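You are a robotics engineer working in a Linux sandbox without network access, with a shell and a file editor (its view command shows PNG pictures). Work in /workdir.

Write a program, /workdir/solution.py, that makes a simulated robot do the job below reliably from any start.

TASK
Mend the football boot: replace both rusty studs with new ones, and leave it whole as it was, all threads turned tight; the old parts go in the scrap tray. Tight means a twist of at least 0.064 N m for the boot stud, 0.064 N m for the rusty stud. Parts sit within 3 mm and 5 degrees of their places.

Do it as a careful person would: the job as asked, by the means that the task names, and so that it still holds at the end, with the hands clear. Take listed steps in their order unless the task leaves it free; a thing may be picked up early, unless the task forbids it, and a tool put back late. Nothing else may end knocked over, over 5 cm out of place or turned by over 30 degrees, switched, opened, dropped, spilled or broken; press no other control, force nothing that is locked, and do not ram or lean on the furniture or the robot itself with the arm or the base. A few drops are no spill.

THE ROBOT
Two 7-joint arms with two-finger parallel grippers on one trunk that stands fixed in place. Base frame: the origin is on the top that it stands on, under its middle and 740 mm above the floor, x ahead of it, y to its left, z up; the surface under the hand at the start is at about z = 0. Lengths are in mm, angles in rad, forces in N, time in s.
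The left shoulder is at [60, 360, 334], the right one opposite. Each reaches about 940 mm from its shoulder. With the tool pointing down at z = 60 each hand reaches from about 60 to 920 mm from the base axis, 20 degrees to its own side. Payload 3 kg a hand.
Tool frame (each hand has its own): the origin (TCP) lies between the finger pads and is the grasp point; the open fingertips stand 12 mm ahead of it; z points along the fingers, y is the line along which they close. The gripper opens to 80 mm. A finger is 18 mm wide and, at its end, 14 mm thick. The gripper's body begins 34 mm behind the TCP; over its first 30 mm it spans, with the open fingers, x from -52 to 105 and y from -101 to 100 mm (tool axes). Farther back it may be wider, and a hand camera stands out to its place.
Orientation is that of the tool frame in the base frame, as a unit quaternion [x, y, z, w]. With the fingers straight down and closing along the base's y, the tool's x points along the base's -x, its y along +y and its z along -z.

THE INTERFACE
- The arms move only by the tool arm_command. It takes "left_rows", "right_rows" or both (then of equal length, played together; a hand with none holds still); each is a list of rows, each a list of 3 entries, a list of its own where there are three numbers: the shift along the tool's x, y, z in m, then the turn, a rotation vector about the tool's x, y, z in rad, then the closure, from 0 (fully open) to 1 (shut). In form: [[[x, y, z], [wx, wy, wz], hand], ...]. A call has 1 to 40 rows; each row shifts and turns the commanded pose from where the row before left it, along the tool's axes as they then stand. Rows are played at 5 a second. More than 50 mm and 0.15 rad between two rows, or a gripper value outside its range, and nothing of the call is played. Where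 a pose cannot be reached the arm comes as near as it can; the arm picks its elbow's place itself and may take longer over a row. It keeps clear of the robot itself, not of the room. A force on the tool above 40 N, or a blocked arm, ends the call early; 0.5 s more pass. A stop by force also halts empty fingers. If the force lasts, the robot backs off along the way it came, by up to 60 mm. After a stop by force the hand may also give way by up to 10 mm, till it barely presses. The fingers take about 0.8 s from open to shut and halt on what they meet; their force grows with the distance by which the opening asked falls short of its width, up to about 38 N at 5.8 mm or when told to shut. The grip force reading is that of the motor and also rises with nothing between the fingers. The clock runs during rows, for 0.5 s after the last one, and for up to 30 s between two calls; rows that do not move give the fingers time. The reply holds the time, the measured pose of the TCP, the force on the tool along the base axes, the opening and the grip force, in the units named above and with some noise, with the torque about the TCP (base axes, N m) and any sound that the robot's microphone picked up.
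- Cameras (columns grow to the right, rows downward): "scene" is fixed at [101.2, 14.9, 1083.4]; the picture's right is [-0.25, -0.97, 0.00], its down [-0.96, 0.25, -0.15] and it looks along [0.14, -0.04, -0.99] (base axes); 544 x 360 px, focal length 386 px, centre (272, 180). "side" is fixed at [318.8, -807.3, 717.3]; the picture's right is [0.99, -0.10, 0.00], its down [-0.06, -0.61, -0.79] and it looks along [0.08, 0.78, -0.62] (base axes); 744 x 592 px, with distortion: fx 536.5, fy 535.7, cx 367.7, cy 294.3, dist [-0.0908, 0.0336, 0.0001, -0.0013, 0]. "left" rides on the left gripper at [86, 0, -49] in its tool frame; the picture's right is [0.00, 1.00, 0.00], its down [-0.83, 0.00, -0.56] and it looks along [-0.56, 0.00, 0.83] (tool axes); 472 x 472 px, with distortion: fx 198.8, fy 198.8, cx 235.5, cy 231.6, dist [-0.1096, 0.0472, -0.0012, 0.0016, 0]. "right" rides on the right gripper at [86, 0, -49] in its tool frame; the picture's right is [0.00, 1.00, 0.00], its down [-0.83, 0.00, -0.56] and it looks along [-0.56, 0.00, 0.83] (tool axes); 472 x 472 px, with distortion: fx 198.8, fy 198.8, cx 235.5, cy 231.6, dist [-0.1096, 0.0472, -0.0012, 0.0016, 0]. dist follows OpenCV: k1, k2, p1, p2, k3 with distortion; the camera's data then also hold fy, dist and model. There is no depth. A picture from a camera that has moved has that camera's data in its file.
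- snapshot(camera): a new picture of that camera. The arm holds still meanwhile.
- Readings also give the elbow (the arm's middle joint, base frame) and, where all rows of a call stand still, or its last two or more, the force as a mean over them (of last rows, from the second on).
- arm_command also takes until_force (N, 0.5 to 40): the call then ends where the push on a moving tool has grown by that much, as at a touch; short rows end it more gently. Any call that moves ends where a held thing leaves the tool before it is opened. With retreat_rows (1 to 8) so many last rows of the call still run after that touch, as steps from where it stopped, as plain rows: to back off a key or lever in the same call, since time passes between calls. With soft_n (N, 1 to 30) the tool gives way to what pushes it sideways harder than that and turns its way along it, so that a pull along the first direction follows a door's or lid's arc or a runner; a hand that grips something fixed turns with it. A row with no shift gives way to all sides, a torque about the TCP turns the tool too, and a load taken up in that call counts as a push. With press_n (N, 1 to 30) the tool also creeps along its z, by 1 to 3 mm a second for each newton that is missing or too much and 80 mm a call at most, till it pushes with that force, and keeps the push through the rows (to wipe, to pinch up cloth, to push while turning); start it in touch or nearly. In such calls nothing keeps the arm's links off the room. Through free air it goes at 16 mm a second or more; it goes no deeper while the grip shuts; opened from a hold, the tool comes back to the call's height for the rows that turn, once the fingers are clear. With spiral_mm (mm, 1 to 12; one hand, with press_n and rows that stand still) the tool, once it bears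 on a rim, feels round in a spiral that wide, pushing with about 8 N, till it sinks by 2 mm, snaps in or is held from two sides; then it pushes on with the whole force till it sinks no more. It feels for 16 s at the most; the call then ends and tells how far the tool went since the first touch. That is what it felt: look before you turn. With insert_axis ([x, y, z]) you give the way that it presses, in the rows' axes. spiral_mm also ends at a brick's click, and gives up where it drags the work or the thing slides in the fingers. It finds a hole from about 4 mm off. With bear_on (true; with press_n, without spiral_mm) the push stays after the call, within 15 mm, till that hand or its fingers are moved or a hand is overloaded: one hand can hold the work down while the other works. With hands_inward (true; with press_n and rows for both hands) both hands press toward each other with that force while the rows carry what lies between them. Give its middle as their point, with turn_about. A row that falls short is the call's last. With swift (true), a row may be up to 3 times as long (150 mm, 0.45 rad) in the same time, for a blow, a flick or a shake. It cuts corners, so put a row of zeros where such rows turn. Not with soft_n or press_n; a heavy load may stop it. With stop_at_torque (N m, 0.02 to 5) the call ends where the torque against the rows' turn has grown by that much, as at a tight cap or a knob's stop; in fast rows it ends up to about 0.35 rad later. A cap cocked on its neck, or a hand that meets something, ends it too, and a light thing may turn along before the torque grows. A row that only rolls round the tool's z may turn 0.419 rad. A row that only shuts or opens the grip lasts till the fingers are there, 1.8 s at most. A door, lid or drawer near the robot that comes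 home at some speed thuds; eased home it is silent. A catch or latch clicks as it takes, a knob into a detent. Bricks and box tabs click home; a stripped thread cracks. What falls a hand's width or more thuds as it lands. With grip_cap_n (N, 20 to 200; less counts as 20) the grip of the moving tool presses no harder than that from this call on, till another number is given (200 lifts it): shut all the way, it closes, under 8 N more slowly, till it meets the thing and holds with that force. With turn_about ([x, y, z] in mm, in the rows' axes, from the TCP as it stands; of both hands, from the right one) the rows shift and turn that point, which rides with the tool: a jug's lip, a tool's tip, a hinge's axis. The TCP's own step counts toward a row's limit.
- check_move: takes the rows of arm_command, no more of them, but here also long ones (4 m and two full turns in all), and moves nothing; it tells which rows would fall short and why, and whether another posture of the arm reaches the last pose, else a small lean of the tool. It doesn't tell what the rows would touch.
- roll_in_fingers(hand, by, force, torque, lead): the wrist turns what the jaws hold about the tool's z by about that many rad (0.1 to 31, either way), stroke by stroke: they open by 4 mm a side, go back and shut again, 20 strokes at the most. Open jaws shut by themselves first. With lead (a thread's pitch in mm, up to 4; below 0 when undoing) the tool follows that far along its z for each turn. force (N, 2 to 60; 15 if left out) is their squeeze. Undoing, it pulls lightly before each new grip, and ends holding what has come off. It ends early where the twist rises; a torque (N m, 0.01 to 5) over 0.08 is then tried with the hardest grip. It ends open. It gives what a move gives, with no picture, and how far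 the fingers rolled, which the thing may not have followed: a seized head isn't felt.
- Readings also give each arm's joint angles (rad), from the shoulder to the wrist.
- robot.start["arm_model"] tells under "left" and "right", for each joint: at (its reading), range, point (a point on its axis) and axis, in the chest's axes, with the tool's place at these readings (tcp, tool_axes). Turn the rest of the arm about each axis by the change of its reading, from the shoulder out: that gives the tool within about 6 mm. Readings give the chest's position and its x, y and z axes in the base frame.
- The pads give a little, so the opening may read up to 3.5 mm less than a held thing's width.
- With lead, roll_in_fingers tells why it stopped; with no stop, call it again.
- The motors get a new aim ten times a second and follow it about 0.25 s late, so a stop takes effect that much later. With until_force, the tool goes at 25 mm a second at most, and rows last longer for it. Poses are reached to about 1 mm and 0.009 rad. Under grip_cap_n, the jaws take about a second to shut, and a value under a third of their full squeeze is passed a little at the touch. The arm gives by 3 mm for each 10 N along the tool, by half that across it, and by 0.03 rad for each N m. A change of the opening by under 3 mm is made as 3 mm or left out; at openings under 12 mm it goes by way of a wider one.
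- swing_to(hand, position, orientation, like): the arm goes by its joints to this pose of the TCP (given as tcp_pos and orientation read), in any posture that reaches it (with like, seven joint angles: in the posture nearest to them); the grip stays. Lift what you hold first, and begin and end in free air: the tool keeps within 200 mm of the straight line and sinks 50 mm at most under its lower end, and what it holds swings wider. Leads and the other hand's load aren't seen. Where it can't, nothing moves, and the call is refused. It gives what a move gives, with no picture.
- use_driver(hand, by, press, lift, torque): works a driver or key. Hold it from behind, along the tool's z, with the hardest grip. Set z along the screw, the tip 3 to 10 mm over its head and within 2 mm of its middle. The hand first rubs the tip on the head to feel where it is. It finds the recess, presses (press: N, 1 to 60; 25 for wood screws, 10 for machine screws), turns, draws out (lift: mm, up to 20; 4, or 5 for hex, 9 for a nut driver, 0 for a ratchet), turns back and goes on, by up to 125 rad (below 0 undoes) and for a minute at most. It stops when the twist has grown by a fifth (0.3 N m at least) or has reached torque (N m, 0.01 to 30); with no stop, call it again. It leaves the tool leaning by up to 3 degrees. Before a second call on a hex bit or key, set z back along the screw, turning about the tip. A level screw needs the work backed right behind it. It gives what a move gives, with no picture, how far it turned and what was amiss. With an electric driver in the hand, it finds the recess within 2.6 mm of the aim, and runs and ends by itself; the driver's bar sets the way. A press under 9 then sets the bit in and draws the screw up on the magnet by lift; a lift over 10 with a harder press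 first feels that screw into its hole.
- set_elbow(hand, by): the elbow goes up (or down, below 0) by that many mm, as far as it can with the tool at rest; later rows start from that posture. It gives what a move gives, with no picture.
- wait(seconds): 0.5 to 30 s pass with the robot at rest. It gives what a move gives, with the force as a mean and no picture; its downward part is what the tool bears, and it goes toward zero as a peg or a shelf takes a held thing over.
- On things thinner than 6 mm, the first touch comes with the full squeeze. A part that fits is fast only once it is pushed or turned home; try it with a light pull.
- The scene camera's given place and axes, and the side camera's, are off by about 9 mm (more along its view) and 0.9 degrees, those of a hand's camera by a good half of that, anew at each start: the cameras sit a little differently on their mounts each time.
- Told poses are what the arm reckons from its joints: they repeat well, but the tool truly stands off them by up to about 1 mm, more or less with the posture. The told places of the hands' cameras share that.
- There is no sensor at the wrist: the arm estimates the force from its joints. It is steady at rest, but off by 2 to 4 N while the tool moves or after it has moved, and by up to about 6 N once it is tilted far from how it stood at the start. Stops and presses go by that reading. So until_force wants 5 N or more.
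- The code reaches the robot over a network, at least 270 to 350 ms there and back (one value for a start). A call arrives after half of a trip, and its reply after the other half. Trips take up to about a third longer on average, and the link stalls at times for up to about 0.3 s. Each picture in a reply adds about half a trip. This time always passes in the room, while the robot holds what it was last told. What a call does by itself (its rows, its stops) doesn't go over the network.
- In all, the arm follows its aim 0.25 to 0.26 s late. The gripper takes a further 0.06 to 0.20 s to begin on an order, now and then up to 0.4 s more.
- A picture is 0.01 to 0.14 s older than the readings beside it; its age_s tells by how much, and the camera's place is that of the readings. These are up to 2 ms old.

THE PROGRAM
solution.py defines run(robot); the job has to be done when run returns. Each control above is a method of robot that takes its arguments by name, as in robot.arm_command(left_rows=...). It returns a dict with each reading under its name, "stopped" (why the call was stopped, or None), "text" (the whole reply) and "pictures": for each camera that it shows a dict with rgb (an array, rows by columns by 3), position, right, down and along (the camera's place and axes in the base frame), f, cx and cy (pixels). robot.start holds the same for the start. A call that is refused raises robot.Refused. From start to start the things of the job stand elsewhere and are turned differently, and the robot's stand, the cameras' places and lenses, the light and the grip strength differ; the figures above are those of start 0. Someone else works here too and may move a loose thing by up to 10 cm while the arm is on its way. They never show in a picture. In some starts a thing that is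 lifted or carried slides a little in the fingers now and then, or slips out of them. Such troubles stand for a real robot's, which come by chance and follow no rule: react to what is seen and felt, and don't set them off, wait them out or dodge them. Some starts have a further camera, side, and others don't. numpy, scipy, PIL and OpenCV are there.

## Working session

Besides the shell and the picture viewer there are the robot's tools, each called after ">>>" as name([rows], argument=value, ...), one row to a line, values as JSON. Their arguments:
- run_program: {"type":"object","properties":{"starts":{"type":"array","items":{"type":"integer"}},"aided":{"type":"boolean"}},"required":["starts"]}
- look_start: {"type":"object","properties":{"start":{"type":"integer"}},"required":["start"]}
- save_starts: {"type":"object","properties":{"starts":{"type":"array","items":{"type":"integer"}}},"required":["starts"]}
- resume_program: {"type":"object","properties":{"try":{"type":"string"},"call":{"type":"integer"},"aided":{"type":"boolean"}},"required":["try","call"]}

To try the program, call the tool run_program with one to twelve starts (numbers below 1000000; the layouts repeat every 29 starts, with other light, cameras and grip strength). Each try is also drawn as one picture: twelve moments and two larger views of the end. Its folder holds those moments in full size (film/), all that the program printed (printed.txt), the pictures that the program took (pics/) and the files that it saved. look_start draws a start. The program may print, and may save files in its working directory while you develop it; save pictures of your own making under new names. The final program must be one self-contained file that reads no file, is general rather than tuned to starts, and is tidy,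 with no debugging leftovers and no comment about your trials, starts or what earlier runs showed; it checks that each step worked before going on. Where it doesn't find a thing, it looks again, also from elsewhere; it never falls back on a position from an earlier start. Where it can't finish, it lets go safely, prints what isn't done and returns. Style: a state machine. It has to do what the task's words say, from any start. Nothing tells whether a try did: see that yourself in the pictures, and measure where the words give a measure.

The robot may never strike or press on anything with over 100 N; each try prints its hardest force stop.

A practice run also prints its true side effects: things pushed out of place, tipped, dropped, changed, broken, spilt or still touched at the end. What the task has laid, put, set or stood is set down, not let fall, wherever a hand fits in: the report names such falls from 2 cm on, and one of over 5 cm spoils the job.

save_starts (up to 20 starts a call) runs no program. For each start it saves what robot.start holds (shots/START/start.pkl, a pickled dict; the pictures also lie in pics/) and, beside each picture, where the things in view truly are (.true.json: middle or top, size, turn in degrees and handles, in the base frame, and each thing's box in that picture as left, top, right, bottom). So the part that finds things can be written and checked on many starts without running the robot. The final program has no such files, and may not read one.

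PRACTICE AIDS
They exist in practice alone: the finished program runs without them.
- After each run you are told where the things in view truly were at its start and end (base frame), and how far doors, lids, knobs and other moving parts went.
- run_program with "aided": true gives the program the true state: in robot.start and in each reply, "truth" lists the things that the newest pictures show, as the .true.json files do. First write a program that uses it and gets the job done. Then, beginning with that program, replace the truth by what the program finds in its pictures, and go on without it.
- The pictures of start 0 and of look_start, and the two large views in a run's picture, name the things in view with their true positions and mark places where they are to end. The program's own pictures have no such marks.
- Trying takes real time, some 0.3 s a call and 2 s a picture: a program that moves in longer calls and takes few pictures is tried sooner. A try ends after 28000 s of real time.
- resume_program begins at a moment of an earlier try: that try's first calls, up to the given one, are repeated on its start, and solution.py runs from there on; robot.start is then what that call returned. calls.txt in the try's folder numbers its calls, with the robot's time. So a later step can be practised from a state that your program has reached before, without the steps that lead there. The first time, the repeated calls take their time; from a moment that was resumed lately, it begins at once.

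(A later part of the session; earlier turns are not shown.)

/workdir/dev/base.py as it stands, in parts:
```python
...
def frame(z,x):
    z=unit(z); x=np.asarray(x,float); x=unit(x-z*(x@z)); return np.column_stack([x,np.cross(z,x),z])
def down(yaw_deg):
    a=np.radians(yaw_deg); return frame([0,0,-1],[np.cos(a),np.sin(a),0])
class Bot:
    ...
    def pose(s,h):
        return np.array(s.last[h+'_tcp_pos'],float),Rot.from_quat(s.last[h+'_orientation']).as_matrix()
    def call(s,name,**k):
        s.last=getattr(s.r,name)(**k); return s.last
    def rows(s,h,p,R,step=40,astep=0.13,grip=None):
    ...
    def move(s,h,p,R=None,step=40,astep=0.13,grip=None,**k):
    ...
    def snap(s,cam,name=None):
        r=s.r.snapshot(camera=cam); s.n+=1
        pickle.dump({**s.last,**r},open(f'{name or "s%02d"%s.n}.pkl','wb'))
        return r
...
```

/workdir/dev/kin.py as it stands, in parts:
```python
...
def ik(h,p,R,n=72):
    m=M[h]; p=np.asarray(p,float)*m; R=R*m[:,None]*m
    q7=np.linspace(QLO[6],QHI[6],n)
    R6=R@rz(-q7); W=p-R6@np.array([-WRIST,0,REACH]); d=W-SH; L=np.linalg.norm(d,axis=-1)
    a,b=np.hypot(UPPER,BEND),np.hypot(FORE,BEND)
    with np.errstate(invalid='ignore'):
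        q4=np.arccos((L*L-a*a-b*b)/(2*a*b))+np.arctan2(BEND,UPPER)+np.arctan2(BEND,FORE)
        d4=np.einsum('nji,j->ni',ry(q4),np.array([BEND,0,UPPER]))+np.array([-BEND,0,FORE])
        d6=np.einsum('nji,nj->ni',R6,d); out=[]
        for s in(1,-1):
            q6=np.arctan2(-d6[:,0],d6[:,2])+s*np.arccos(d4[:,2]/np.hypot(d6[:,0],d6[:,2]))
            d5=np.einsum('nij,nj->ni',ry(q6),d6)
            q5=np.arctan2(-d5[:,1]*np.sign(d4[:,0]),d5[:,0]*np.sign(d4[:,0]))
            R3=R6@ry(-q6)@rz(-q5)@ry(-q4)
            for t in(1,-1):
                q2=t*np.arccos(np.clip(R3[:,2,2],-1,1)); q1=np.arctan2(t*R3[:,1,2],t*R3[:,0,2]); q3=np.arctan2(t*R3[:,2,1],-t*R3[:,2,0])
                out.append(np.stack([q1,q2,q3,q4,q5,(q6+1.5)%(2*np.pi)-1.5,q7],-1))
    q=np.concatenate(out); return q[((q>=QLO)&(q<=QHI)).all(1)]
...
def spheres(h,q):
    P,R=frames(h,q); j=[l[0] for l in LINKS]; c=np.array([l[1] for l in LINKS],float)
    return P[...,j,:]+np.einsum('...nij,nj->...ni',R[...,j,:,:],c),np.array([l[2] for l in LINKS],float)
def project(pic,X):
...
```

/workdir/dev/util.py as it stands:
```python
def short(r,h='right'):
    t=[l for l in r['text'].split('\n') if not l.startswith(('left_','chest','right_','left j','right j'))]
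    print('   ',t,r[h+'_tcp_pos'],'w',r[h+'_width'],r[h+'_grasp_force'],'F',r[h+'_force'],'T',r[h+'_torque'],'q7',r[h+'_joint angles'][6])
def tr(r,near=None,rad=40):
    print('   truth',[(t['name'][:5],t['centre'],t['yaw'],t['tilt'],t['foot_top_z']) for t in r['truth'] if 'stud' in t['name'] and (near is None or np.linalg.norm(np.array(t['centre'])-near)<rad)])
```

View /workdir/tmp/m.png

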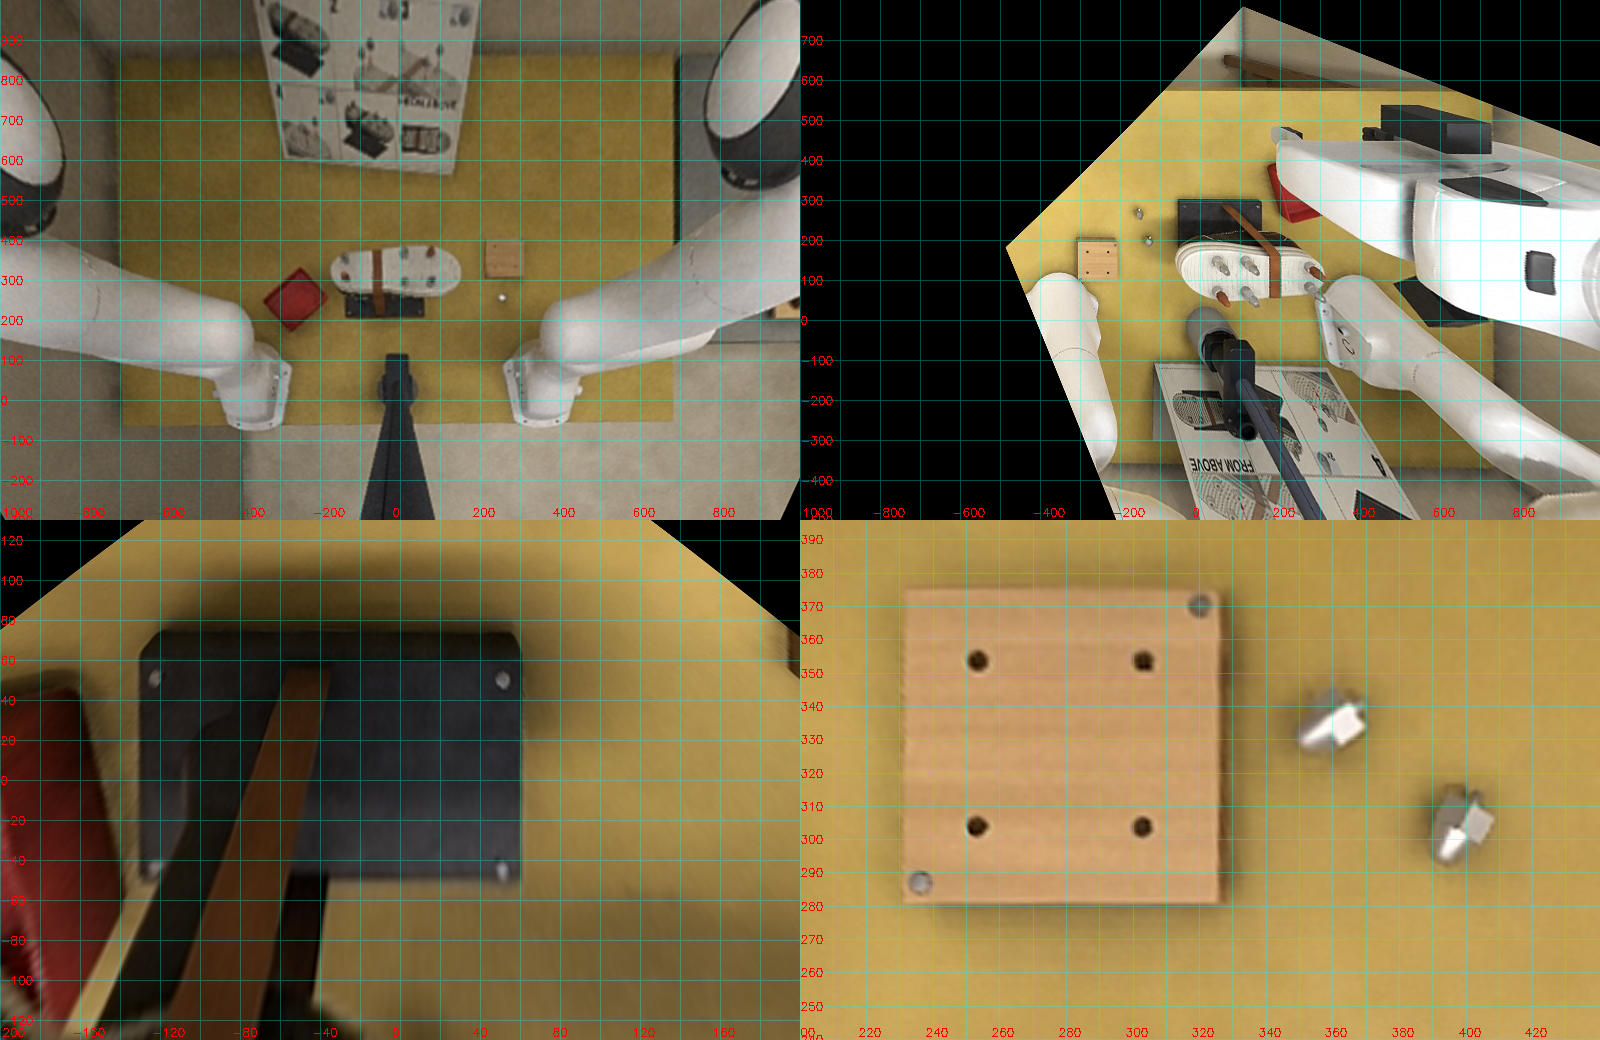

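```bash
cd /workdir; mkdir -p src; cat > src/a_head.py <<'E'
"""Mend a football boot: the rusty studs go into the scrap tray, new ones are screwed in.

Lengths are in mm, angles in rad unless a name says degrees, all in the base frame.
A pose is a pair (position, 3 x 3 matrix whose columns are the axes).
"""
from dataclasses import dataclass, field
from itertools import product

import cv2
import numpy as np
from scipy import ndimage, optimize
from scipy.spatial.transform import Rotation

HANDS = ("right", "left")
UP = np.array([0.0, 0.0, 1.0])


class Trouble(Exception):
    """A step did not work out."""


# ---------------------------------------------------------------- geometry

def norm(v):
    return np.linalg.norm(v, axis=-1)


def unit(v):
    v = np.asarray(v, float)
    return v / norm(v)[..., None]


def heading(angle):
    return np.array([np.cos(angle), np.sin(angle), 0.0])


def bearing(v):
    return np.arctan2(v[1], v[0])


def turn(axis, angle):
    """Rotation matrices about the x (0), y (1) or z (2) axis."""
    i, j = (axis + 1) % 3, (axis + 2) % 3
    m = np.zeros(np.shape(angle) + (3, 3))
    m[..., axis, axis] = 1
    m[..., i, i] = m[..., j, j] = np.cos(angle)
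    m[..., j, i] = np.sin(angle)
    m[..., i, j] = -np.sin(angle)
    return m


def tool_axes(yaw, tilt_deg=0.0, lean_deg=0.0):
    """Fingers down with the camera toward yaw; a tilt lifts the camera, a lean lifts a finger."""
    return turn(2, yaw) @ turn(0, np.radians(lean_deg)) @ turn(1, -np.radians(tilt_deg)) @ np.diag([1.0, -1.0, -1.0])


def grid(*ranges):
    return np.array(list(product(*ranges)), float)


E
cat > src/b_arm.py <<'E'
# ---------------------------------------------------------------- the arms
# The left arm is the mirror image of the right one, with the same joint readings.

MIRROR = {"right": np.array([1.0, 1.0, 1.0]), "left": np.array([1.0, -1.0, 1.0])}
SHOULDER = np.array([60.0, -360.0, 334.0])
TO_ELBOW, TO_WRIST, TO_TCP = np.array([[82.5, 0, 316], [-82.5, 0, 384], [-88, 0, 207]])
JOINT_LOW = np.array([-2.862, -1.727, -2.862, 0.105, -2.862, -0.575, -3.647])
JOINT_HIGH = np.array([2.862, 1.727, 2.862, 3.036, 2.862, 3.124, 2.076])
PARKED = np.array([0.0, -0.35, 0.0, 1.65, 0.0, 1.6, -0.78])

# Balls that cover the links: link, centre in the link's frame, radius.
LINK_BALLS = np.array([
    (0, 0, -80, 0, 58), (0, 0, -30, 0, 60), (0, 0, -10, -60, 60), (0, 0, 0, -110, 60), (0, 0, 0, -170, 58),
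    (1, 0, 30, 0, 60), (1, 0, 80, 0, 58), (1, 0, 20, 60, 62), (1, 0, 0, 115, 62), (1, 0, 0, 170, 60),
    (2, 0, 0, 216, 60), (2, 25, 15, 265, 58), (2, 80, 65, 316, 56), (2, 80, 20, 316, 56),
    (3, 0, -20, 0, 56), (3, 0, -65, 0, 56), (3, -55, -15, 50, 58), (3, -80, 0, 100, 60),
    (4, 0, 0, -225, 60), (4, 0, 45, -180, 52), (4, 0, 75, -140, 38), (4, 0, 85, -100, 38),
    (4, 0, 90, -55, 42), (4, 0, 80, 0, 52), (4, 0, 50, 0, 55),
    (5, 0, 0, 0, 56), (5, -45, 0, -5, 55), (5, -88, 0, -35, 50), (5, -88, 0, 12, 48)], float)
COLUMN, FOREARM, MOVING = slice(0, 10), slice(16, 22), slice(7, None)


def link_frames(q):
    """Origins and axes of the right arm's seven links; the last one is the tool."""
    q = np.asarray(q, float)
    pos, rot = np.broadcast_to(SHOULDER, q.shape[:-1] + (3,)), np.eye(3)
    origins, axes = [], []
    for j, step in enumerate((None, None, None, TO_ELBOW, TO_WRIST, None, TO_TCP)):
        if step is not None:
            pos = pos + rot @ step
        rot = rot @ turn(1 if j % 2 else 2, q[..., j])
        origins.append(pos)
        axes.append(rot)
    return np.stack(origins, -2), np.stack(axes, -3)


def mirrored(hand, pos, rot):
    m = MIRROR[hand]
    return pos * m, rot * m[:, None] * m


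def tool_pose(hand, q):
    origins, axes = link_frames(q)
    return mirrored(hand, origins[..., 6, :], axes[..., 6, :, :])


def link_balls(hand, q):
    origins, axes = link_frames(q)
    link = LINK_BALLS[:, 0].astype(int)
    centres = origins[..., link, :] + np.einsum("...nij,nj->...ni", axes[..., link, :, :], LINK_BALLS[:, 1:4])
    return centres * MIRROR[hand]


def postures(hand, pos, rot, count=48):
    """All joint angles that give this tool pose, for a range of angles of the last joint."""
    pos, rot = mirrored(hand, pos, rot)
    q7 = np.linspace(JOINT_LOW[6], JOINT_HIGH[6], count)
    rot6 = rot @ turn(2, -q7)
    span = pos - rot6 @ TO_TCP - SHOULDER
    a, b = norm(TO_ELBOW), norm(TO_WRIST)
    found = []
    with np.errstate(invalid="ignore"):
        q4 = np.arccos((norm(span) ** 2 - a * a - b * b) / (2 * a * b)) + np.arccos(TO_ELBOW @ TO_WRIST / (a * b))
        span4 = turn(1, -q4) @ TO_ELBOW + TO_WRIST
        span6 = np.einsum("nji,nj->ni", rot6, span)
        for wrist, shoulder in product((1, -1), repeat=2):
            q6 = np.arctan2(-span6[:, 0], span6[:, 2]) + wrist * np.arccos(span4[:, 2] / norm(span6[:, ::2]))
            span5 = np.einsum("nij,nj->ni", turn(1, q6), span6) * np.sign(span4[:, :1])
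            q5 = np.arctan2(-span5[:, 1], span5[:, 0])
            rot3 = rot6 @ turn(1, -q6) @ turn(2, -q5) @ turn(1, -q4)
            q1 = np.arctan2(shoulder * rot3[:, 1, 2], shoulder * rot3[:, 0, 2])
            q2 = shoulder * np.arccos(np.clip(rot3[:, 2, 2], -1, 1))
            q3 = np.arctan2(shoulder * rot3[:, 2, 1], -shoulder * rot3[:, 2, 0])
            found.append(np.stack([q1, q2, q3, q4, q5, (q6 + 1.5) % (2 * np.pi) - 1.5, q7], -1))
    q = np.concatenate(found)
    return q[joint_room(q) > 0]


def joint_room(q):
    return np.minimum(q - JOINT_LOW, JOINT_HIGH - q).min(-1)


def follow(hand, q, pos, rot):
    """The postures that the postures q pass into when the tool moves to a pose near by, and the miss."""
    pos, rot = mirrored(hand, pos, rot)
    for _ in range(4):
        origins, axes = link_frames(q)
        hinge = np.stack([axes[:, j, :, 1 if j % 2 else 2] for j in range(7)], 1)
        jacobian = np.concatenate([np.cross(hinge, origins[:, 6:] - origins), 300 * hinge], 2)
        twist = Rotation.from_matrix(rot @ axes[:, 6].transpose(0, 2, 1)).as_rotvec()
        miss = np.concatenate([pos - origins[:, 6], 300 * twist], 1)
        normal = jacobian.transpose(0, 2, 1) @ jacobian + 25 * np.eye(6)
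        q = q + (jacobian @ np.linalg.solve(normal, miss[..., None]))[..., 0]
    return q, norm(miss)


def balls(points, radius):
    return np.column_stack([points, np.full(len(points), float(radius))])


def finger_balls(opening):
    """Balls (x, y, z, radius) that cover the two fingers, in the tool frame."""
    tip = balls(grid((-8, 0, 8), (1, 7, 13), (11, 2, -6)), 1)
    shank = balls(np.array([(x, y, z) for x in (-4, 4) for y, z in ((11, -12), (16, -21), (20, -30))]), 7)
    one = np.vstack([tip, shank]) + [0, opening / 2, 0, 0]
    return np.vstack([one, one * [1, -1, 1, 1]])


HAND_BALLS = np.vstack([
    balls(grid((-10, 10), np.linspace(-90, 90, 11), (-46,)), 12),
    balls(grid((-13, 13), np.linspace(-88, 88, 9), (-68, -97)), 16),
    balls(grid((-46,), (-13, 0, 13), (-52, -65, -78)), 6.5),
    balls(np.array([(x, y, z) for y in (-9, 9) for x, z in ((82, -65), (94, -55), (106, -69), (93, -79))]), 5),
    [(93, 0, -67, 14), (65, 0, -80, 8), (45, 0, -88, 8), (0, 0, -130, 46), (0, 0, -165, 46),
     (0, -62, -138, 32), (0, 70, -118, 12), (0, 96, -112, 14)]])


# ---------------------------------------------------------------- obstacles

@dataclass
class Prism:
    """A box whose edges along its own z axis are rounded."""
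    centre: np.ndarray
    half: tuple
    radius: float = 0.0
    axes: np.ndarray = field(default_factory=lambda: np.eye(3))

    def distance(self, points):
        d = np.abs((points - self.centre) @ self.axes) - self.half
        x, y, z = d[..., 0] + self.radius, d[..., 1] + self.radius, d[..., 2]
        side = np.hypot(np.maximum(x, 0), np.maximum(y, 0)) + np.minimum(np.maximum(x, y), 0) - self.radius
        return np.hypot(np.maximum(side, 0), np.maximum(z, 0)) + np.minimum(np.maximum(side, z), 0)


def prism(xs, ys, zs, radius=0.0, at=(0, 0, 0), axes=np.eye(3)):
    """The prism between these limits, in a frame with origin at and these axes."""
    limits = np.array([xs, ys, zs], float)
    return Prism(at + axes @ limits.mean(1), tuple(np.diff(limits)[:, 0] / 2), radius, axes)


def post(at, radius, top):
    return prism((-radius, radius), (-radius, radius), (0, top), radius, at=np.array([at[0], at[1], 0]))


ROBOT_FIXED = [
    post((0, 0), 50, 50), post((0, 0), 38, 100), prism((-100, 78), (-27, 27), (92, 112)),
    prism((-24, 24), (-22, 22), (0, 1000), 10, at=np.array([-8, 0, 105]), axes=turn(1, -0.17)),
    *[part for y in (-360, 360) for part in (
        prism((-75, 128), (y - 68, y + 68), (0, 145), 60), prism((-95, 135), (y - 97, y + 97), (0, 22), 45))]]


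class Room:
    """What one arm has to keep clear of: the bench, prisms, the other arm and itself."""
    NEEDED = {"fingers": 1.0, "hand": 6.0, "arm": 18.0, "robot": 12.0}

    def __init__(self, hand, prisms, other_q):
        self.hand, self.prisms = hand, prisms
        other = HANDS[1 - HANDS.index(hand)]
        pos, rot = tool_pose(other, other_q)
        tool = np.array([(0, y, -60, 55) for y in (-60, 0, 60)] + [(0, y, 0, 35) for y in (-35, 35)]
                        + [(85, 0, -67, 30), (0, 0, -140, 70)], float)
        self.other = np.vstack([np.column_stack([link_balls(other, other_q), LINK_BALLS[:, 4]]),
                                np.column_stack([pos + tool[:, :3] @ rot.T, tool[:, 3]])])

    @staticmethod
    def _gap(prisms, centres, radii, far=60.0):
        middle = centres.mean(-2)
        extent = (norm(centres - middle[:, None]) + radii).max(-1)
        gap = np.full(len(centres), far)
        for p in prisms:
            near = p.distance(middle) - extent < far
            if near.any():
                gap[near] = np.minimum(gap[near], (p.distance(centres[near]) - radii).min(-1))
        return gap

    @staticmethod
    def _ball_gap(centres, radii, others, other_radii):
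        square = ((centres ** 2).sum(-1)[..., None] + (others ** 2).sum(-1)[..., None, :]
                  - 2 * centres @ others.swapaxes(-1, -2))
        return (np.sqrt(np.maximum(square, 0)) - radii[:, None] - other_radii).min((-1, -2))

    def _placed(self, shape, pos, rot):
        return pos[:, None] + (shape[:, :3] * MIRROR[self.hand]) @ rot.swapaxes(-1, -2), shape[:, 3]

    def _part_room(self, part, centres, radii):
        robot = np.minimum(self._gap(ROBOT_FIXED, centres, radii),
                           self._ball_gap(centres, radii, self.other[:, :3], self.other[:, 3]))
        return np.minimum(self._gap(self.prisms, centres, radii) - self.NEEDED[part], robot - self.NEEDED["robot"])

    def tool_room(self, pos, rot, opening):
        """Clearance beyond what is needed, for many tool poses. The bench top counts only where it is too near."""
        room = np.inf
        for part, shape in (("fingers", finger_balls(opening)), ("hand", HAND_BALLS)):
            centres, radii = self._placed(shape, pos, rot)
            above = (centres[..., 2] - radii).min(-1) - self.NEEDED[part]
            room = np.minimum(room, np.where(above < 0, above, self._part_room(part, centres, radii)))
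        return room

    def arm_room(self, q):
        """Clearance of the links beyond what is needed, for many postures."""
        links, radii = link_balls(self.hand, q), LINK_BALLS[:, 4]
        hand, hand_radii = self._placed(HAND_BALLS, *tool_pose(self.hand, q))
        own = np.minimum.reduce([
            self._ball_gap(hand, hand_radii, links[:, COLUMN], radii[COLUMN]),
            self._ball_gap(links[:, -8:], radii[-8:], links[:, COLUMN], radii[COLUMN]),
            self._ball_gap(hand[:, :-5], hand_radii[:-5], links[:, FOREARM], radii[FOREARM])])
        above = (links[:, MOVING, 2] - radii[MOVING]).min(-1) - self.NEEDED["arm"]
        return np.minimum.reduce([own - self.NEEDED["robot"], above,
                                  self._part_room("arm", links[:, MOVING], radii[MOVING])])

    def air(self, q, opening):
        """How freely these postures may be passed through at speed."""
        pos, rot = tool_pose(self.hand, q)
        hand, radii = self._placed(np.vstack([finger_balls(opening), HAND_BALLS]), pos, rot)
        above = (hand[..., 2] - radii).min(-1) - 15
        return np.minimum.reduce([self.tool_room(pos, rot, opening), above, self.arm_room(q) + 12])


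E
cat > src/c_plan.py <<'E'
# ---------------------------------------------------------------- planning

FREE_AIR = 20.0


@dataclass
class Goal:
    """A tool pose to work at, and the direction in which to leave it (None: it lies in free air)."""
    pos: np.ndarray
    rot: np.ndarray
    way_out: np.ndarray = None
    cost: float = 0.0
    opening: float = 30.0
    standoff: float = 60.0


@dataclass
class Approach:
    """A posture in free air from which a straight line leads to a goal."""
    hand: str
    goal: Goal
    q: np.ndarray
    start: np.ndarray
    cost: float


def shortage(room, wanted):
    return np.clip(1 - room / wanted, 0, None) ** 2


def approaches(room, goals, q_now, limit=30):
    """The ways in which this arm can get to the goals, the best first."""
    lines = []
    for goal in goals:
        lengths = np.zeros(1) if goal.way_out is None else np.r_[0:40:8, 40:241:20].astype(float)
        points = goal.pos + lengths[:, None] * (UP if goal.way_out is None else goal.way_out)
        rots = np.broadcast_to(goal.rot, (len(points), 3, 3))
        if room.tool_room(points[:1], rots[:1], goal.opening)[0] < 0:
            continue
        clear = room.tool_room(points, rots, goal.opening)
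        ends = (clear > FREE_AIR + 6) & ((lengths >= goal.standoff) | (goal.way_out is None))
        if ends.any() and clear[:ends.argmax() + 1].min() >= 0:
            count = ends.argmax() + 1
            lines.append((goal.cost + 3 * shortage(clear[:count].min(), 16), goal, points[:count]))
    found = []
    for cost, goal, points in sorted(lines, key=lambda line: line[0]):
        if len(found) >= limit:
            break
        q = postures(room.hand, goal.pos, goal.rot)
        q = q[joint_room(q) > 0.08]
        if not len(q):
            continue
        q = q[np.argsort(posture_cost(room, q, q_now))[:8]]
        worst = np.zeros(len(q))
        for point in points:
            q, miss = follow(room.hand, q, point, goal.rot)
            worst = np.maximum(worst, np.where(miss < 1, posture_cost(room, q, q_now), np.inf))
        worst[room.air(q, goal.opening) < FREE_AIR] = np.inf
        if np.isfinite(worst.min()):
            found.append(Approach(room.hand, goal, q[worst.argmin()], points[-1], cost + worst.min()))
    return sorted(found, key=lambda approach: approach.cost)


def posture_cost(room, q, q_now):
    """Low for postures far from joint limits and obstacles, with the elbow up, and near the present one."""
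    clear, joints = room.arm_room(q), joint_room(q)
    cost = (3 * shortage(clear, 40) + 4 * shortage(joints, 0.35) + 0.25 * np.abs(q[:, 2]) + 0.1 * np.abs(q[:, 4])
            + 0.1 * np.abs(q - q_now).max(-1))
    return np.where((clear > 0) & (joints > 0.06), cost, np.inf)


def route(room, q_from, q_to, opening):
    """Postures to pass through, joined by straight lines of the joints in free air; None if there are none."""
    def line(a, b):
        return np.linspace(a, b, int(np.abs(b - a).max() / 0.06) + 3)

    def free(a, b):
        q = line(a, b)
        needed = np.minimum(FREE_AIR, leeway + 30 * np.abs(q - q_from).max(-1))
        return all((room.air(q[part], opening) >= needed[part]).all() for part in (slice(2, None, 5), slice(None)))

    def detour(a, b):
        if free(a, b):
            return [b]
        random = np.random.default_rng(0)
        pull, share = random.uniform(0, 0.8, (400, 1)), random.uniform(0.1, 0.9, (400, 1))
        vias = (a + share * (b - a)) * (1 - pull) + pull * PARKED + random.normal(0, 0.25, (400, 7))
        vias = vias[joint_room(vias) > 0.15]
        vias = vias[room.air(vias, opening) > FREE_AIR + 10]
        vias = vias[np.argsort(norm(vias - a) + norm(vias - b))[:60]]
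        return next(([via, b] for via in vias if free(a, via) and free(via, b)), None)

    def split(a, b):
        """Pieces so short that the tool stays near the straight line in each."""
        pos = tool_pose(room.hand, line(a, b))[0]
        bulge = norm(pos - np.linspace(pos[0], pos[-1], len(pos))).max()
        if bulge < 90 and pos[:, 2].min() > min(pos[0, 2], pos[-1, 2]) - 25:
            return [b]
        return split(a, (a + b) / 2) + split((a + b) / 2, b)

    leeway = room.air(q_from[None], opening)[0] - 3
    path = detour(q_from, q_to)
    if path is None:
        first, second = detour(q_from, PARKED), detour(PARKED, q_to)
        if first is None or second is None:
            return None
        path = first + second
    return [q for a, b in zip([q_from] + path, path) for q in split(a, b)]


E
cat > src/d_things.py <<'E'
# ---------------------------------------------------------------- the things of the job

# A stud's frame: the origin is in the middle of the face that bears on the boot, z points to its tip,
# and x to a corner of its hexagon.
THREAD, HEX, HEAD = 6.0, 8.0, 19.0
FLATS, CORNERS, THREAD_RADIUS, CONE_RADII = 16.0, 18.5, 2.5, (7.6, 4.0)

# The boot's frame: the origin is on the bench under its middle, x points to the heel.
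SOLE_Z, SEAT_Z, PLATE_Z = 136.0, 143.2, 12.0
SEATS = np.array([(-74, -30), (-74, 30), (-18, -30), (-18, 31), (108, -20), (108, 20)], float)
BLOCK_SIZE, BLOCK_Z = 95.0, 16.0
TRAY_SIZE, TRAY_FLOOR_Z, TRAY_RIM_Z = (124.0, 94.0), 4.0, 28.0
LEAFLET_WIDTH, LEAFLET_DEPTH, LEAFLET_Z = 420.0, 193.0, 265.0


@dataclass
class Place:
    """Where a thing stands on the bench, and how it is turned."""
    pos: np.ndarray
    yaw: float

    @property
    def axes(self):
        return turn(2, self.yaw)

    def point(self, x, y, z=0.0):
        return self.pos + self.axes @ np.array([x, y, z], float)

    def prism(self, xs, ys, zs, radius=0.0):
        return prism(xs, ys, zs, radius, self.pos, self.axes)


@dataclass
class Stud:
    pos: np.ndarray
    rot: np.ndarray
    rusty: bool = False

    @property
    def axis(self):
        return self.rot[:, 2]

    @property
    def middle(self):
        return self.pos + self.axis * (HEAD - THREAD) / 2

    def prism(self):
        return prism((-9.3, 9.3), (-9.3, 9.3), (-THREAD, HEAD), 9.3, self.pos, self.rot)


def boot_prisms(boot):
    return [boot.prism((-137, 30), (-52, 52), (58, SOLE_Z + 1), 48),
            boot.prism((-10, 139), (-42, 42), (42, SOLE_Z + 1), 36),
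            boot.prism((26, 54), (-48, 48), (0, SOLE_Z + 3)),
            boot.prism((50, 115), (-25, 25), (0, 60), 20),
            boot.prism((-57, 137), (-58, 58), (0, PLATE_Z))]


def block_prisms(block):
    half = BLOCK_SIZE / 2
    return [block.prism((-half, half), (-half, half), (0, BLOCK_Z))]


def tray_prisms(tray):
    a, b = np.array(TRAY_SIZE) / 2 + 4
    return [tray.prism(xs, ys, (0, TRAY_RIM_Z)) for s in (-1, 1) for xs, ys in (
        (sorted((s * a, s * (a - 9))), (-b, b)), ((-a, a), sorted((s * b, s * (b - 9)))))]


def leaflet_prisms(leaflet):
    """The leaflet's place is the middle of its lower edge; it leans back along x."""
    half = LEAFLET_WIDTH / 2 + 15
    slope = leaflet.axes @ turn(1, -np.arctan2(LEAFLET_Z, LEAFLET_DEPTH))
    return [prism((-5, np.hypot(LEAFLET_Z, LEAFLET_DEPTH) + 5), (-half, half), (-200, 12), 0, leaflet.pos, slope)]


def wall_prisms(back, front, right, left):
    """The arms stay over the bench, since a wall may stand at any of its edges but the one behind the robot."""
    wide, high = (-2000, 2000), (0, 2000)
    return [prism((front, 2000), wide, high), prism((-2000, min(back, -330)), wide, high),
            prism(wide, (left, 2000), high), prism(wide, (-2000, right), high)]


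# ---------------------------------------------------------------- grasps and views

CAMERA_AT = np.array([86.0, 0.0, -49.0])
TIP_AHEAD, FINGER_HALF = 12.0, 9.0
YAWS = np.radians(np.arange(0, 360, 15))


def tip_drop(rot, opening):
    """How far the lowest corner of the fingers lies under the TCP."""
    return -(rot[2, 2] * TIP_AHEAD) + abs(rot[2, 0]) * FINGER_HALF + abs(rot[2, 1]) * (opening / 2 + 14)


def ways_out(rot):
    back = -rot[:, 2]
    return [(UP, 0.0)] if back[2] > 0.99 else [(UP, 0.0), (back, 0.2)]


def fitting_grasps(stud, floor):
    """Grasps of a lying stud by its hexagon that leave the thread free and the camera in line with its tip."""
    goals = []
    for tilt, cost in ((30, 0.0), (22, 0.7), (14, 1.5)):
        rot = tool_axes(bearing(stud.axis), -tilt)
        lead = TIP_AHEAD * np.sin(np.radians(tilt)) + FINGER_HALF * np.cos(np.radians(tilt))
        pos = stud.pos + stud.axis * (lead - 1.0)
        pos[2] = floor + 1.5 + tip_drop(rot, 0)
        goals += [Goal(pos, rot, way, cost + extra, opening=30.0) for way, extra in ways_out(rot)]
    return goals


def fetching_grasps(stud, floor):
    """Any grasps by which a loose stud can be taken elsewhere; across its hexagon is best."""
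    goals = []
    lying = abs(stud.axis[2]) < 0.7
    for angle, tilt, lean in product(YAWS, (0, 15, -15, 30, -28, 45), (0, 8, -8)):
        across = abs(np.sin(angle)) if lying else 0.0
        if lean and across > 0.8:
            continue
        opening = 28.0 + 7 * across
        rot = tool_axes(bearing(stud.axis if lying else stud.rot[:, 0]) + angle, tilt, lean)
        pos = stud.middle - 0.3 * rot[:, 2] * (TIP_AHEAD + 6)
        pos[2] = floor + 1.5 + tip_drop(rot, opening)
        cost = 2.5 * across + 2.0 * abs(np.sin(2 * angle)) * lying + abs(tilt) / 60 + abs(lean) / 4
        goals += [Goal(pos, rot, way, cost + extra, opening) for way, extra in ways_out(rot)]
    return goals


def looks_at(target, distances, slants_deg=(0, 15, 30)):
    """Poses in free air from which the hand camera sees the target a little beyond the fingers."""
    goals = []
    for rank, distance in enumerate(distances):
        for yaw, slant in product(YAWS[::2], slants_deg):
            rot = tool_axes(yaw, 30 - slant)
            camera = target + distance * turn(2, yaw) @ turn(1, np.radians(slant)) @ UP
            goals.append(Goal(camera - rot @ CAMERA_AT, rot, cost=0.7 * rank + slant / 25))
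    return goals


E
cat > tmp/feas.py <<'E'
import time,pickle,json,glob,sys
exec(''.join(open(f'src/{n}.py').read() for n in('a_head','b_arm','c_plan','d_things')))
def truth(i):
    T={}
    for f in glob.glob(f'shots/{i}/pics/*.true.json'):
        for t in json.load(open(f))['things']: T[(t['name'],tuple(t.get('centre',t.get('top'))))]=t
    T=list(T.values())
    on=np.array([t['centre'] for t in T if 'stud' in t['name'] and t['centre'][2]>100]); r=np.array([t['centre'] for t in T if t['name']=='rusty stud'])
    fl=[t for t in T if t['name']=='rusty stud'][0]['yaw']>0
    heel=r[np.argmin(r[:,1])] if fl else r[np.argmax(r[:,1])]
    yaw=-np.pi/2 if fl else np.pi/2
    boot=Place(np.array([heel[0],heel[1],0])-turn(2,yaw)@[108,20,0],yaw)
    t=[t for t in T if t['name']=='scrap'][0]; tray=Place(np.array(t['top'])*[1,1,0],np.radians(t['yaw']))
    lf=[t for t in T if t['name']=='leaflet']; leaf=None
    if lf:
        y=np.radians(lf[0]['yaw']+90); leaf=Place(np.array(lf[0]['centre'])*[1,1,0]-heading(y)*96,y)
    studs=[]
    for t in T:
        if t['name']=='boot stud' and t['centre'][2]<100:
            y=np.radians(t['yaw']); R=turn(2,y)@turn(0,np.radians(-t['tilt']))
            R=turn(2,y)@turn(0,np.radians(t['tilt']))
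            studs.append(Stud(np.array(t['centre'])-R[:,2]*6.5,R))
    c=boot.pos
    walls=(c[0]-620,c[0]+300,c[1]-700,c[1]+690) if fl else (c[0]-300,c[0]+620,c[1]-690,c[1]+700)
    return boot,tray,leaf,studs,r,walls
if __name__=='__main__':
  print(tool_pose('right',PARKED))
  for i in map(int,sys.argv[1:]):
    boot,tray,leaf,studs,rusty,walls=truth(i)
    base=boot_prisms(boot)+tray_prisms(tray)+(leaflet_prisms(leaf) if leaf else [])+wall_prisms(*walls)
    seats=[boot.point(*s,SEAT_Z) for s in SEATS]
    def best(goals,prisms):
        o=[]
        for h in HANDS:
            a=approaches(Room(h,prisms,PARKED),goals,PARKED,limit=10)
            o.append('%.1f'%a[0].cost if a else '---')
        return '/'.join(o)
    t0=time.time(); out=[]
    for r in rusty:
        pr=base+[post(s,11,SEAT_Z) for s in seats]+[post(s,9,163) for s in seats if norm(s[:2]-r[:2])>10]
        out.append('screw '+best([Goal(np.array([r[0],r[1],157.]),tool_axes(y),UP,opening=27) for y in YAWS[::2]],pr))
        out.append('put '+best([Goal(np.array([r[0],r[1],162.])+heading(y)*-8,tool_axes(y,60),UP,opening=27) for y in YAWS],pr))
    pr=base+[post(s,11,163) for s in seats]
    out.append('tray '+best([Goal(tray.point(dx,0,24),tool_axes(y,t),UP,opening=27,cost=abs(t)/30) for y in YAWS[::2] for dx in(-25,25) for t in (0,20,-20)],pr))
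    for k,s in enumerate(studs):
        p2=pr+[studs[1-k].prism()]; fl=12 if s.pos[2]>19 and abs(s.axis[2])<.5 else 0
        out.append('| look '+best(looks_at(s.middle,(130,170,220)),p2)+' fit '+best(fitting_grasps(s,fl),p2)+' fetch '+best(fetching_grasps(s,fl),p2))
    print(i,' '.join(out),'%.0fs'%(time.time()-t0),flush=True)
E
export OMP_NUM_THREADS=1 OPENBLAS_NUM_THREADS=1; (python3 tmp/feas.py $(seq 0 14) > tmp/f1.txt 2>&1 &  python3 tmp/feas.py $(seq 15 28) > tmp/f2.txt 2>&1; wait); cat tmp/f1.txt; tail -n +4 tmp/f2.txt
```

```text
(array([ 512.04916117, -360.        ,  661.40954765]), array([[-0.6902673 , -0.68285489,  0.23924933],
       [-0.70327942,  0.71091354,  0.        ],
       [-0.17008559, -0.16825913, -0.97095817]]))
0 screw 2.3/4.7 put 2.3/2.4 screw 2.9/2.3 put 1.5/1.5 tray 2.5/3.8 | look 0.2/0.9 fit 4.3/1.6 fetch 1.4/0.9 | look 0.1/0.3 fit 1.3/2.1 fetch 1.3/0.5 13s
1 screw 2.3/--- put ---/--- screw 2.7/2.3 put 1.5/1.5 tray 1.2/1.6 | look 2.1/0.3 fit ---/--- fetch 4.8/4.3 | look ---/--- fit ---/--- fetch ---/--- 10s
2 screw 3.1/--- put ---/--- screw 2.3/3.9 put 1.5/1.4 tray 4.9/1.7 | look 2.3/3.4 fit ---/--- fetch ---/--- | look 1.8/2.1 fit ---/--- fetch ---/--- 7s
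3 screw 2.3/2.4 put 2.5/2.3 screw 5.4/2.3 put 1.5/1.5 tray 0.4/1.5 | look ---/--- fit ---/--- fetch ---/--- | look 0.1/0.2 fit ---/--- fetch 0.9/1.0 9s
4 screw 2.3/--- put ---/4.2 screw 2.5/2.3 put 1.5/1.4 tray 0.4/0.9 | look 0.6/0.2 fit ---/--- fetch 0.2/0.6 | look 0.4/0.2 fit 2.7/0.2 fetch 0.8/0.2 11s
5 screw 2.3/4.7 put 2.3/2.4 screw 2.9/2.3 put 1.5/1.5 tray 0.9/1.4 | look 4.4/3.2 fit ---/--- fetch ---/--- | look 3.5/2.6 fit ---/--- fetch 7.7/9.0 9s
6 screw 2.3/--- put ---/--- screw 3.7/2.3 put 1.5/1.5 tray 0.4/2.1 | look 0.9/0.9 fit ---/--- fetch ---/--- | look 0.1/0.2 fit 1.5/1.1 fetch 0.8/0.1 9s
7 screw 2.3/4.7 put 2.3/2.4 screw 2.9/2.3 put 1.5/1.5 tray 1.4/2.1 | look 0.8/0.9 fit ---/--- fetch 4.1/4.0 | look 0.9/0.2 fit ---/--- fetch 1.6/1.1 11s
8 screw 2.3/2.4 put 2.5/2.3 screw 5.4/2.3 put 1.5/1.5 tray 0.4/0.4 | look 0.1/0.2 fit ---/--- fetch 0.6/0.5 | look 4.6/2.6 fit ---/--- fetch 4.9/3.8 10s
9 screw 2.3/4.7 put 2.3/2.4 screw 2.9/2.3 put 1.5/1.5 tray 2.2/4.5 | look 4.2/2.7 fit ---/--- fetch ---/--- | look 0.2/0.2 fit ---/--- fetch 3.8/3.1 9s
10 screw 2.3/4.7 put 2.3/2.4 screw 2.9/2.3 put 1.5/1.5 tray 0.5/1.5 | look 1.2/0.2 fit 3.4/0.5 fetch 1.9/0.7 | look 0.1/0.2 fit 0.4/0.2 fetch 0.9/0.5 10s
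11 screw 2.3/4.7 put 2.3/2.4 screw 2.9/2.3 put 1.5/1.5 tray 0.4/1.5 | look 0.1/0.2 fit 1.1/0.5 fetch 0.8/0.4 | look 0.1/0.3 fit 0.3/1.8 fetch 0.8/0.2 11s
12 screw 2.3/2.4 put 2.5/2.3 screw 5.4/2.3 put 1.5/1.5 tray 0.4/1.6 | look 1.0/0.9 fit ---/--- fetch ---/--- | look 4.6/3.2 fit ---/--- fetch ---/--- 8s
13 screw 2.3/4.7 put 2.3/2.4 screw 2.9/2.3 put 1.5/1.5 tray 0.7/1.4 | look 0.9/0.2 fit ---/--- fetch 3.7/3.2 | look 3.0/2.6 fit ---/--- fetch ---/--- 9s
14 screw 2.3/3.3 put 2.4/2.4 screw 3.8/2.3 put 1.5/1.5 tray 0.4/1.4 | look 4.8/1.8 fit ---/--- fetch 7.7/5.4 | look 0.1/0.3 fit 1.3/3.7 fetch 0.8/0.2 10s
15 screw 2.3/--- put ---/4.2 screw 2.5/2.3 put 1.5/1.4 tray 1.0/1.6 | look 0.1/0.2 fit 0.4/0.9 fetch 1.3/0.1 | look 0.7/0.3 fit ---/--- fetch 1.7/0.9 10s
16 screw 3.5/2.3 put 1.6/1.5 screw 2.3/3.8 put 2.0/2.8 tray 1.4/1.5 | look 1.8/2.3 fit ---/--- fetch ---/--- | look 0.9/1.2 fit ---/--- fetch 4.9/4.9 8s
17 screw 2.3/--- put 2.6/2.7 screw 2.3/2.6 put 1.5/1.4 tray 1.3/2.2 | look 0.8/0.8 fit ---/--- fetch 5.3/5.3 | look 1.1/0.8 fit ---/--- fetch 1.7/1.1 9s
18 screw 2.3/4.7 put 2.3/2.4 screw 2.9/2.3 put 1.5/1.5 tray 0.4/0.9 | look 0.1/0.1 fit 0.3/0.2 fetch 0.8/0.8 | look 0.1/0.2 fit 7.6/--- fetch 1.3/0.4 10s
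19 screw 2.3/4.7 put 2.3/2.4 screw 2.9/2.3 put 1.5/1.5 tray 0.4/0.4 | look 0.1/0.1 fit ---/--- fetch 3.3/3.4 | look 3.9/2.7 fit ---/--- fetch ---/--- 9s
20 screw 2.3/2.4 put 2.5/2.3 screw 5.4/2.3 put 1.5/1.5 tray 2.3/2.2 | look 0.1/0.9 fit 0.3/--- fetch 0.8/7.2 | look 0.8/0.7 fit ---/--- fetch 4.8/4.8 12s
21 screw 4.2/2.3 put 2.0/1.8 screw ---/2.4 put 1.5/1.6 tray 0.4/1.1 | look 0.6/--- fit 2.7/--- fetch 2.1/--- | look ---/2.4 fit ---/--- fetch ---/--- 10s
22 screw 2.3/4.7 put 2.3/2.4 screw 2.9/2.3 put 1.5/1.5 tray 0.4/1.0 | look 0.6/0.7 fit 0.6/0.3 fetch 1.0/0.3 | look 0.1/0.3 fit 5.1/4.4 fetch 3.7/2.4 12s
23 screw 2.3/--- put ---/4.2 screw 2.5/2.3 put 1.5/1.4 tray 1.7/1.5 | look 1.4/1.4 fit ---/--- fetch 1.2/1.9 | look 1.1/0.2 fit ---/4.4 fetch 1.2/0.2 10s
24 screw 2.3/3.3 put 2.4/2.4 screw 3.8/2.3 put 1.5/1.5 tray 0.4/0.5 | look 0.1/0.2 fit ---/--- fetch 2.6/2.8 | look 0.1/0.2 fit 1.6/0.3 fetch 1.4/0.5 10s
25 screw 2.3/4.4 put 3.3/4.7 screw 6.2/2.3 put 1.6/1.5 tray 0.7/1.4 | look ---/0.3 fit ---/--- fetch 7.1/5.2 | look 0.6/0.3 fit ---/--- fetch 3.5/2.3 8s
26 screw 2.9/5.1 put 5.8/--- screw ---/2.3 put 1.5/1.5 tray 0.4/1.3 | look 0.1/0.2 fit 2.3/1.1 fetch 1.3/0.7 | look 0.2/0.3 fit 2.3/--- fetch 0.8/0.3 11s
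27 screw 2.3/--- put ---/4.2 screw 2.5/2.3 put 1.5/1.4 tray 1.5/1.4 | look 0.2/0.2 fit ---/--- fetch 3.6/2.8 | look 1.4/0.4 fit ---/--- fetch 3.4/2.7 9s
28 screw 2.3/4.7 put 2.3/2.4 screw 2.9/2.3 put 1.5/1.5 tray 0.8/1.4 | look 0.8/0.8 fit ---/--- fetch 5.1/5.1 | look 0.1/0.2 fit 0.4/0.9 fetch 1.2/0.1 12s
```

```bash
cd /workdir; cat > dev/e5.py <<'E'
def run(robot):
    b=Bot(robot); h='right'
    b.move(h,[330,-100,330],down(180))
    b.move(h,[130,-100,330],down(90))
    b.move(h,[130,-100,260],down(90),step=20)
    b.snap(h)
    b.move(h,[130,-100,260],down(135)); b.snap(h)
    b.move(h,[130,-100,260],down(180)); b.snap(h)
    def chk(name,pts,step=5):
        p,R=b.pose(h); rows=[]; P=[]
        for k,(t,Rt) in enumerate(pts):
            t=np.array(t,float); n=1 if k<len(pts)-1 else int(np.linalg.norm(t-p)/step)
            rv=Rot.from_matrix(R.T@Rt).as_rotvec()
            for i in range(n):
                rows.append([(R.T@(t-p)/n/1000).tolist(),(rv/n).tolist(),0.6]); P.append(p+(t-p)*(i+1)/n)
            p,R=t,Rt
        t=robot.check_move(right_rows=rows[:40])['text']
        import re
        m=re.search(r'\(row (\d+)',t)
        print(name,np.round(P[int(m.group(1))-1]) if m else None,re.sub(r'row [\d, ]+\(','(',t))
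    chk('body to plate',[([180,0,260],down(0)),([180,0,30],down(0)),([0,0,30],down(0))])
    chk('cam to plate',[([240,0,260],down(180)),([240,0,30],down(180)),([60,0,30],down(180))])
    chk('cam low',[([240,0,260],down(180)),([240,0,14],down(180)),([60,0,14],down(180))])
    chk('cam side',[([130,-130,260],down(180)),([130,-130,14],down(180)),([130,30,14],down(180))])
    chk('cam mast',[([200,0,260],down(180)),([20,0,260],down(180))])
    chk('down on plate',[([60,0,260],down(0)),([60,0,80],down(0))])
    chk('left base',[([300,250,260],down(180)),([300,360,160],down(180)),([120,360,160],down(180))])
    chk('table',[([400,0,100],down(180)),([400,0,-50],down(180))])
    b.move(h,[330,-200,260],down(180))
    def raw(d):
        r=b.call('arm_command',right_rows=[[[d[0]/1000,d[1]/1000,d[2]/1000],[0,0,0],0]]); return np.array(r['right_tcp_pos'])
    print('zero',[raw([0,0,0]).tolist() for i in range(2)])
    print('cycle',[raw([10*(-1)**i,0,0]).tolist() for i in range(8)])
    print('small x',[raw([.3,0,0]).tolist() for i in range(6)])
    print('small -x',[raw([-.3,0,0]).tolist() for i in range(6)])
    print('small y',[raw([0,.3,0]).tolist() for i in range(5)])
    print('small -y',[raw([0,-.3,0]).tolist() for i in range(5)])
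E
cat dev/base.py dev/util.py dev/e5.py > solution.py
```

```text
(no output)
```

>>> run_program(starts=[0])

```text
start 0: the program ran to its end; ended at 51 s after 49 calls; force stops 0; side effects: none; picture: runs/009_start0/film.png
truly, at the start (base frame, mm): boot stud middle [266.0, 108.0, 150.0], turned -90.0 degrees; boot stud middle [307.0, -391.0, 8.0], turned -118.0 degrees; boot stud middle [276.0, -18.0, 150.0], turned -90.0 degrees; boot stud middle [215.0, -18.0, 150.0], turned -90.0 degrees; boot stud middle [339.0, -352.0, 8.0], turned -144.0 degrees; boot stud middle [216.0, -74.0, 150.0], turned -90.0 degrees; rusty stud middle [226.0, 108.0, 150.0], turned -90.0 degrees; rusty stud middle [276.0, -74.0, 150.0], turned -90.0 degrees; scrap top [201.0, 206.0, 4.0], turned -167.0 degrees; leaflet middle [651.0, -12.0, 133.0], turned -90.0 degrees
truly, at the end (base frame, mm): boot stud middle [266.0, 108.0, 150.0], turned -90.0 degrees; boot stud middle [307.0, -391.0, 8.0], turned -118.0 degrees; boot stud middle [276.0, -18.0, 150.0], turned -90.0 degrees; boot stud middle [215.0, -18.0, 150.0], turned -90.0 degrees; boot stud middle [339.0, -352.0, 8.0], turned -144.0 degrees; boot stud middle [216.0, -74.0, 150.0], turned -90.0 degrees; rusty stud middle [226.0, 108.0, 150.0], turned -90.0 degrees; rusty stud middle [276.0, -74.0, 150.0], turned -90.0 degrees; scrap top [201.0, 206.0, 4.0], turned -167.0 degrees; leaflet middle [651.0, -12.0, 133.0], turned -90.0 degrees
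te [180.   0. 260.] right hand would fall short: (row 1: the arm would meet the robot's body; short by 51.0 mm and 1.414 rad; no clear posture reaches the last pose from here)
cam to plate [135.   0.  30.] right hand would fall short: (row 23: the arm would meet the robot's body; short by 3.0 mm and 0.0 rad; no clear posture reaches the last pose from here)
cam low [145.   0.  14.] right hand would fall short: (row 21: the arm would meet the robot's body; short by 3.0 mm and 0.0 rad; no clear posture reaches the last pose from here)
cam side [ 130. -130.   14.] right hand would fall short: (row 2: joint 2, 4 at its end (1 is at the shoulder); short by 193.0 mm and 0.0 rad; no clear posture reaches the last pose from here; it does with the tool turned by [-0.262, 0.0, 0.0] rad about the base axes)
cam mast [ 75.   0. 260.] right hand would fall short: (row 26: the arm would meet the robot's body; short by 3.0 mm and 0.0 rad; no clear posture reaches the last pose from here; it does with the tool turned by [0.524, 0.0, 0.0] rad about the base axes)
down on plate [ 60.   0. 260.] right hand would fall short: (row 1: the arm would meet the robot's body; short by 65.0 mm and 1.676 rad; no clear posture reaches the last pose from here; it does with the tool turned by [-0.192, 0.192, 0.0] rad about the base axes)
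left base [235. 360. 160.] right hand would fall short: (row 15: the arm would meet the other arm; short by 4.0 mm and 0.0 rad; no clear posture reaches the last pose from here)
table None every row is in reach
move right [ 330 -200  260] err [-0.9  1.2  0.2] 0.005 F [1.3, 1.7, 0.8] w 79.9 stop None q [0.019, -0.759, 0.555, 2.866, 0.45, 1.004, 0.188]
zero [[329.5, -199.5, 259.8], [329.5, -199.4, 259.8]]
cycle [[319.0, -199.5, 259.7], [329.9, -199.4, 259.4], [319.5, -199.7, 259.4], [329.8, -199.4, 259.9], [319.1, -199.4, 259.6], [329.8, -199.4, 259.6], [319.2, -199.7, 259.7], [329.5, -199.1, 259.7]]
small x [[329.3, -199.3, 259.7], [329.3, -199.3, 259.7], [328.4, -199.2, 259.8], [328.5, -199.2, 259.8], [328.5, -199.2, 259.8], [327.0, -200.0, 259.7]]
small -x [[327.1, -199.9, 259.7], [328.0, -199.2, 259.7], [328.0, -199.2, 259.7], [329.1, -199.6, 259.6], [329.1, -199.7, 259.7], [329.1, -199.7, 259.6]]
small y [[329.0, -199.7, 259.6], [329.4, -198.4, 259.6], [329.4, -198.5, 259.6], [329.4, -198.5, 259.6], [329.4, -198.5, 259.6]]
small -y [[329.4, -198.5, 259.6], [329.4, -198.5, 259.6], [329.4, -198.5, 259.6], [329.4, -198.5, 259.6], [328.8, -199.5, 259.6]]
```

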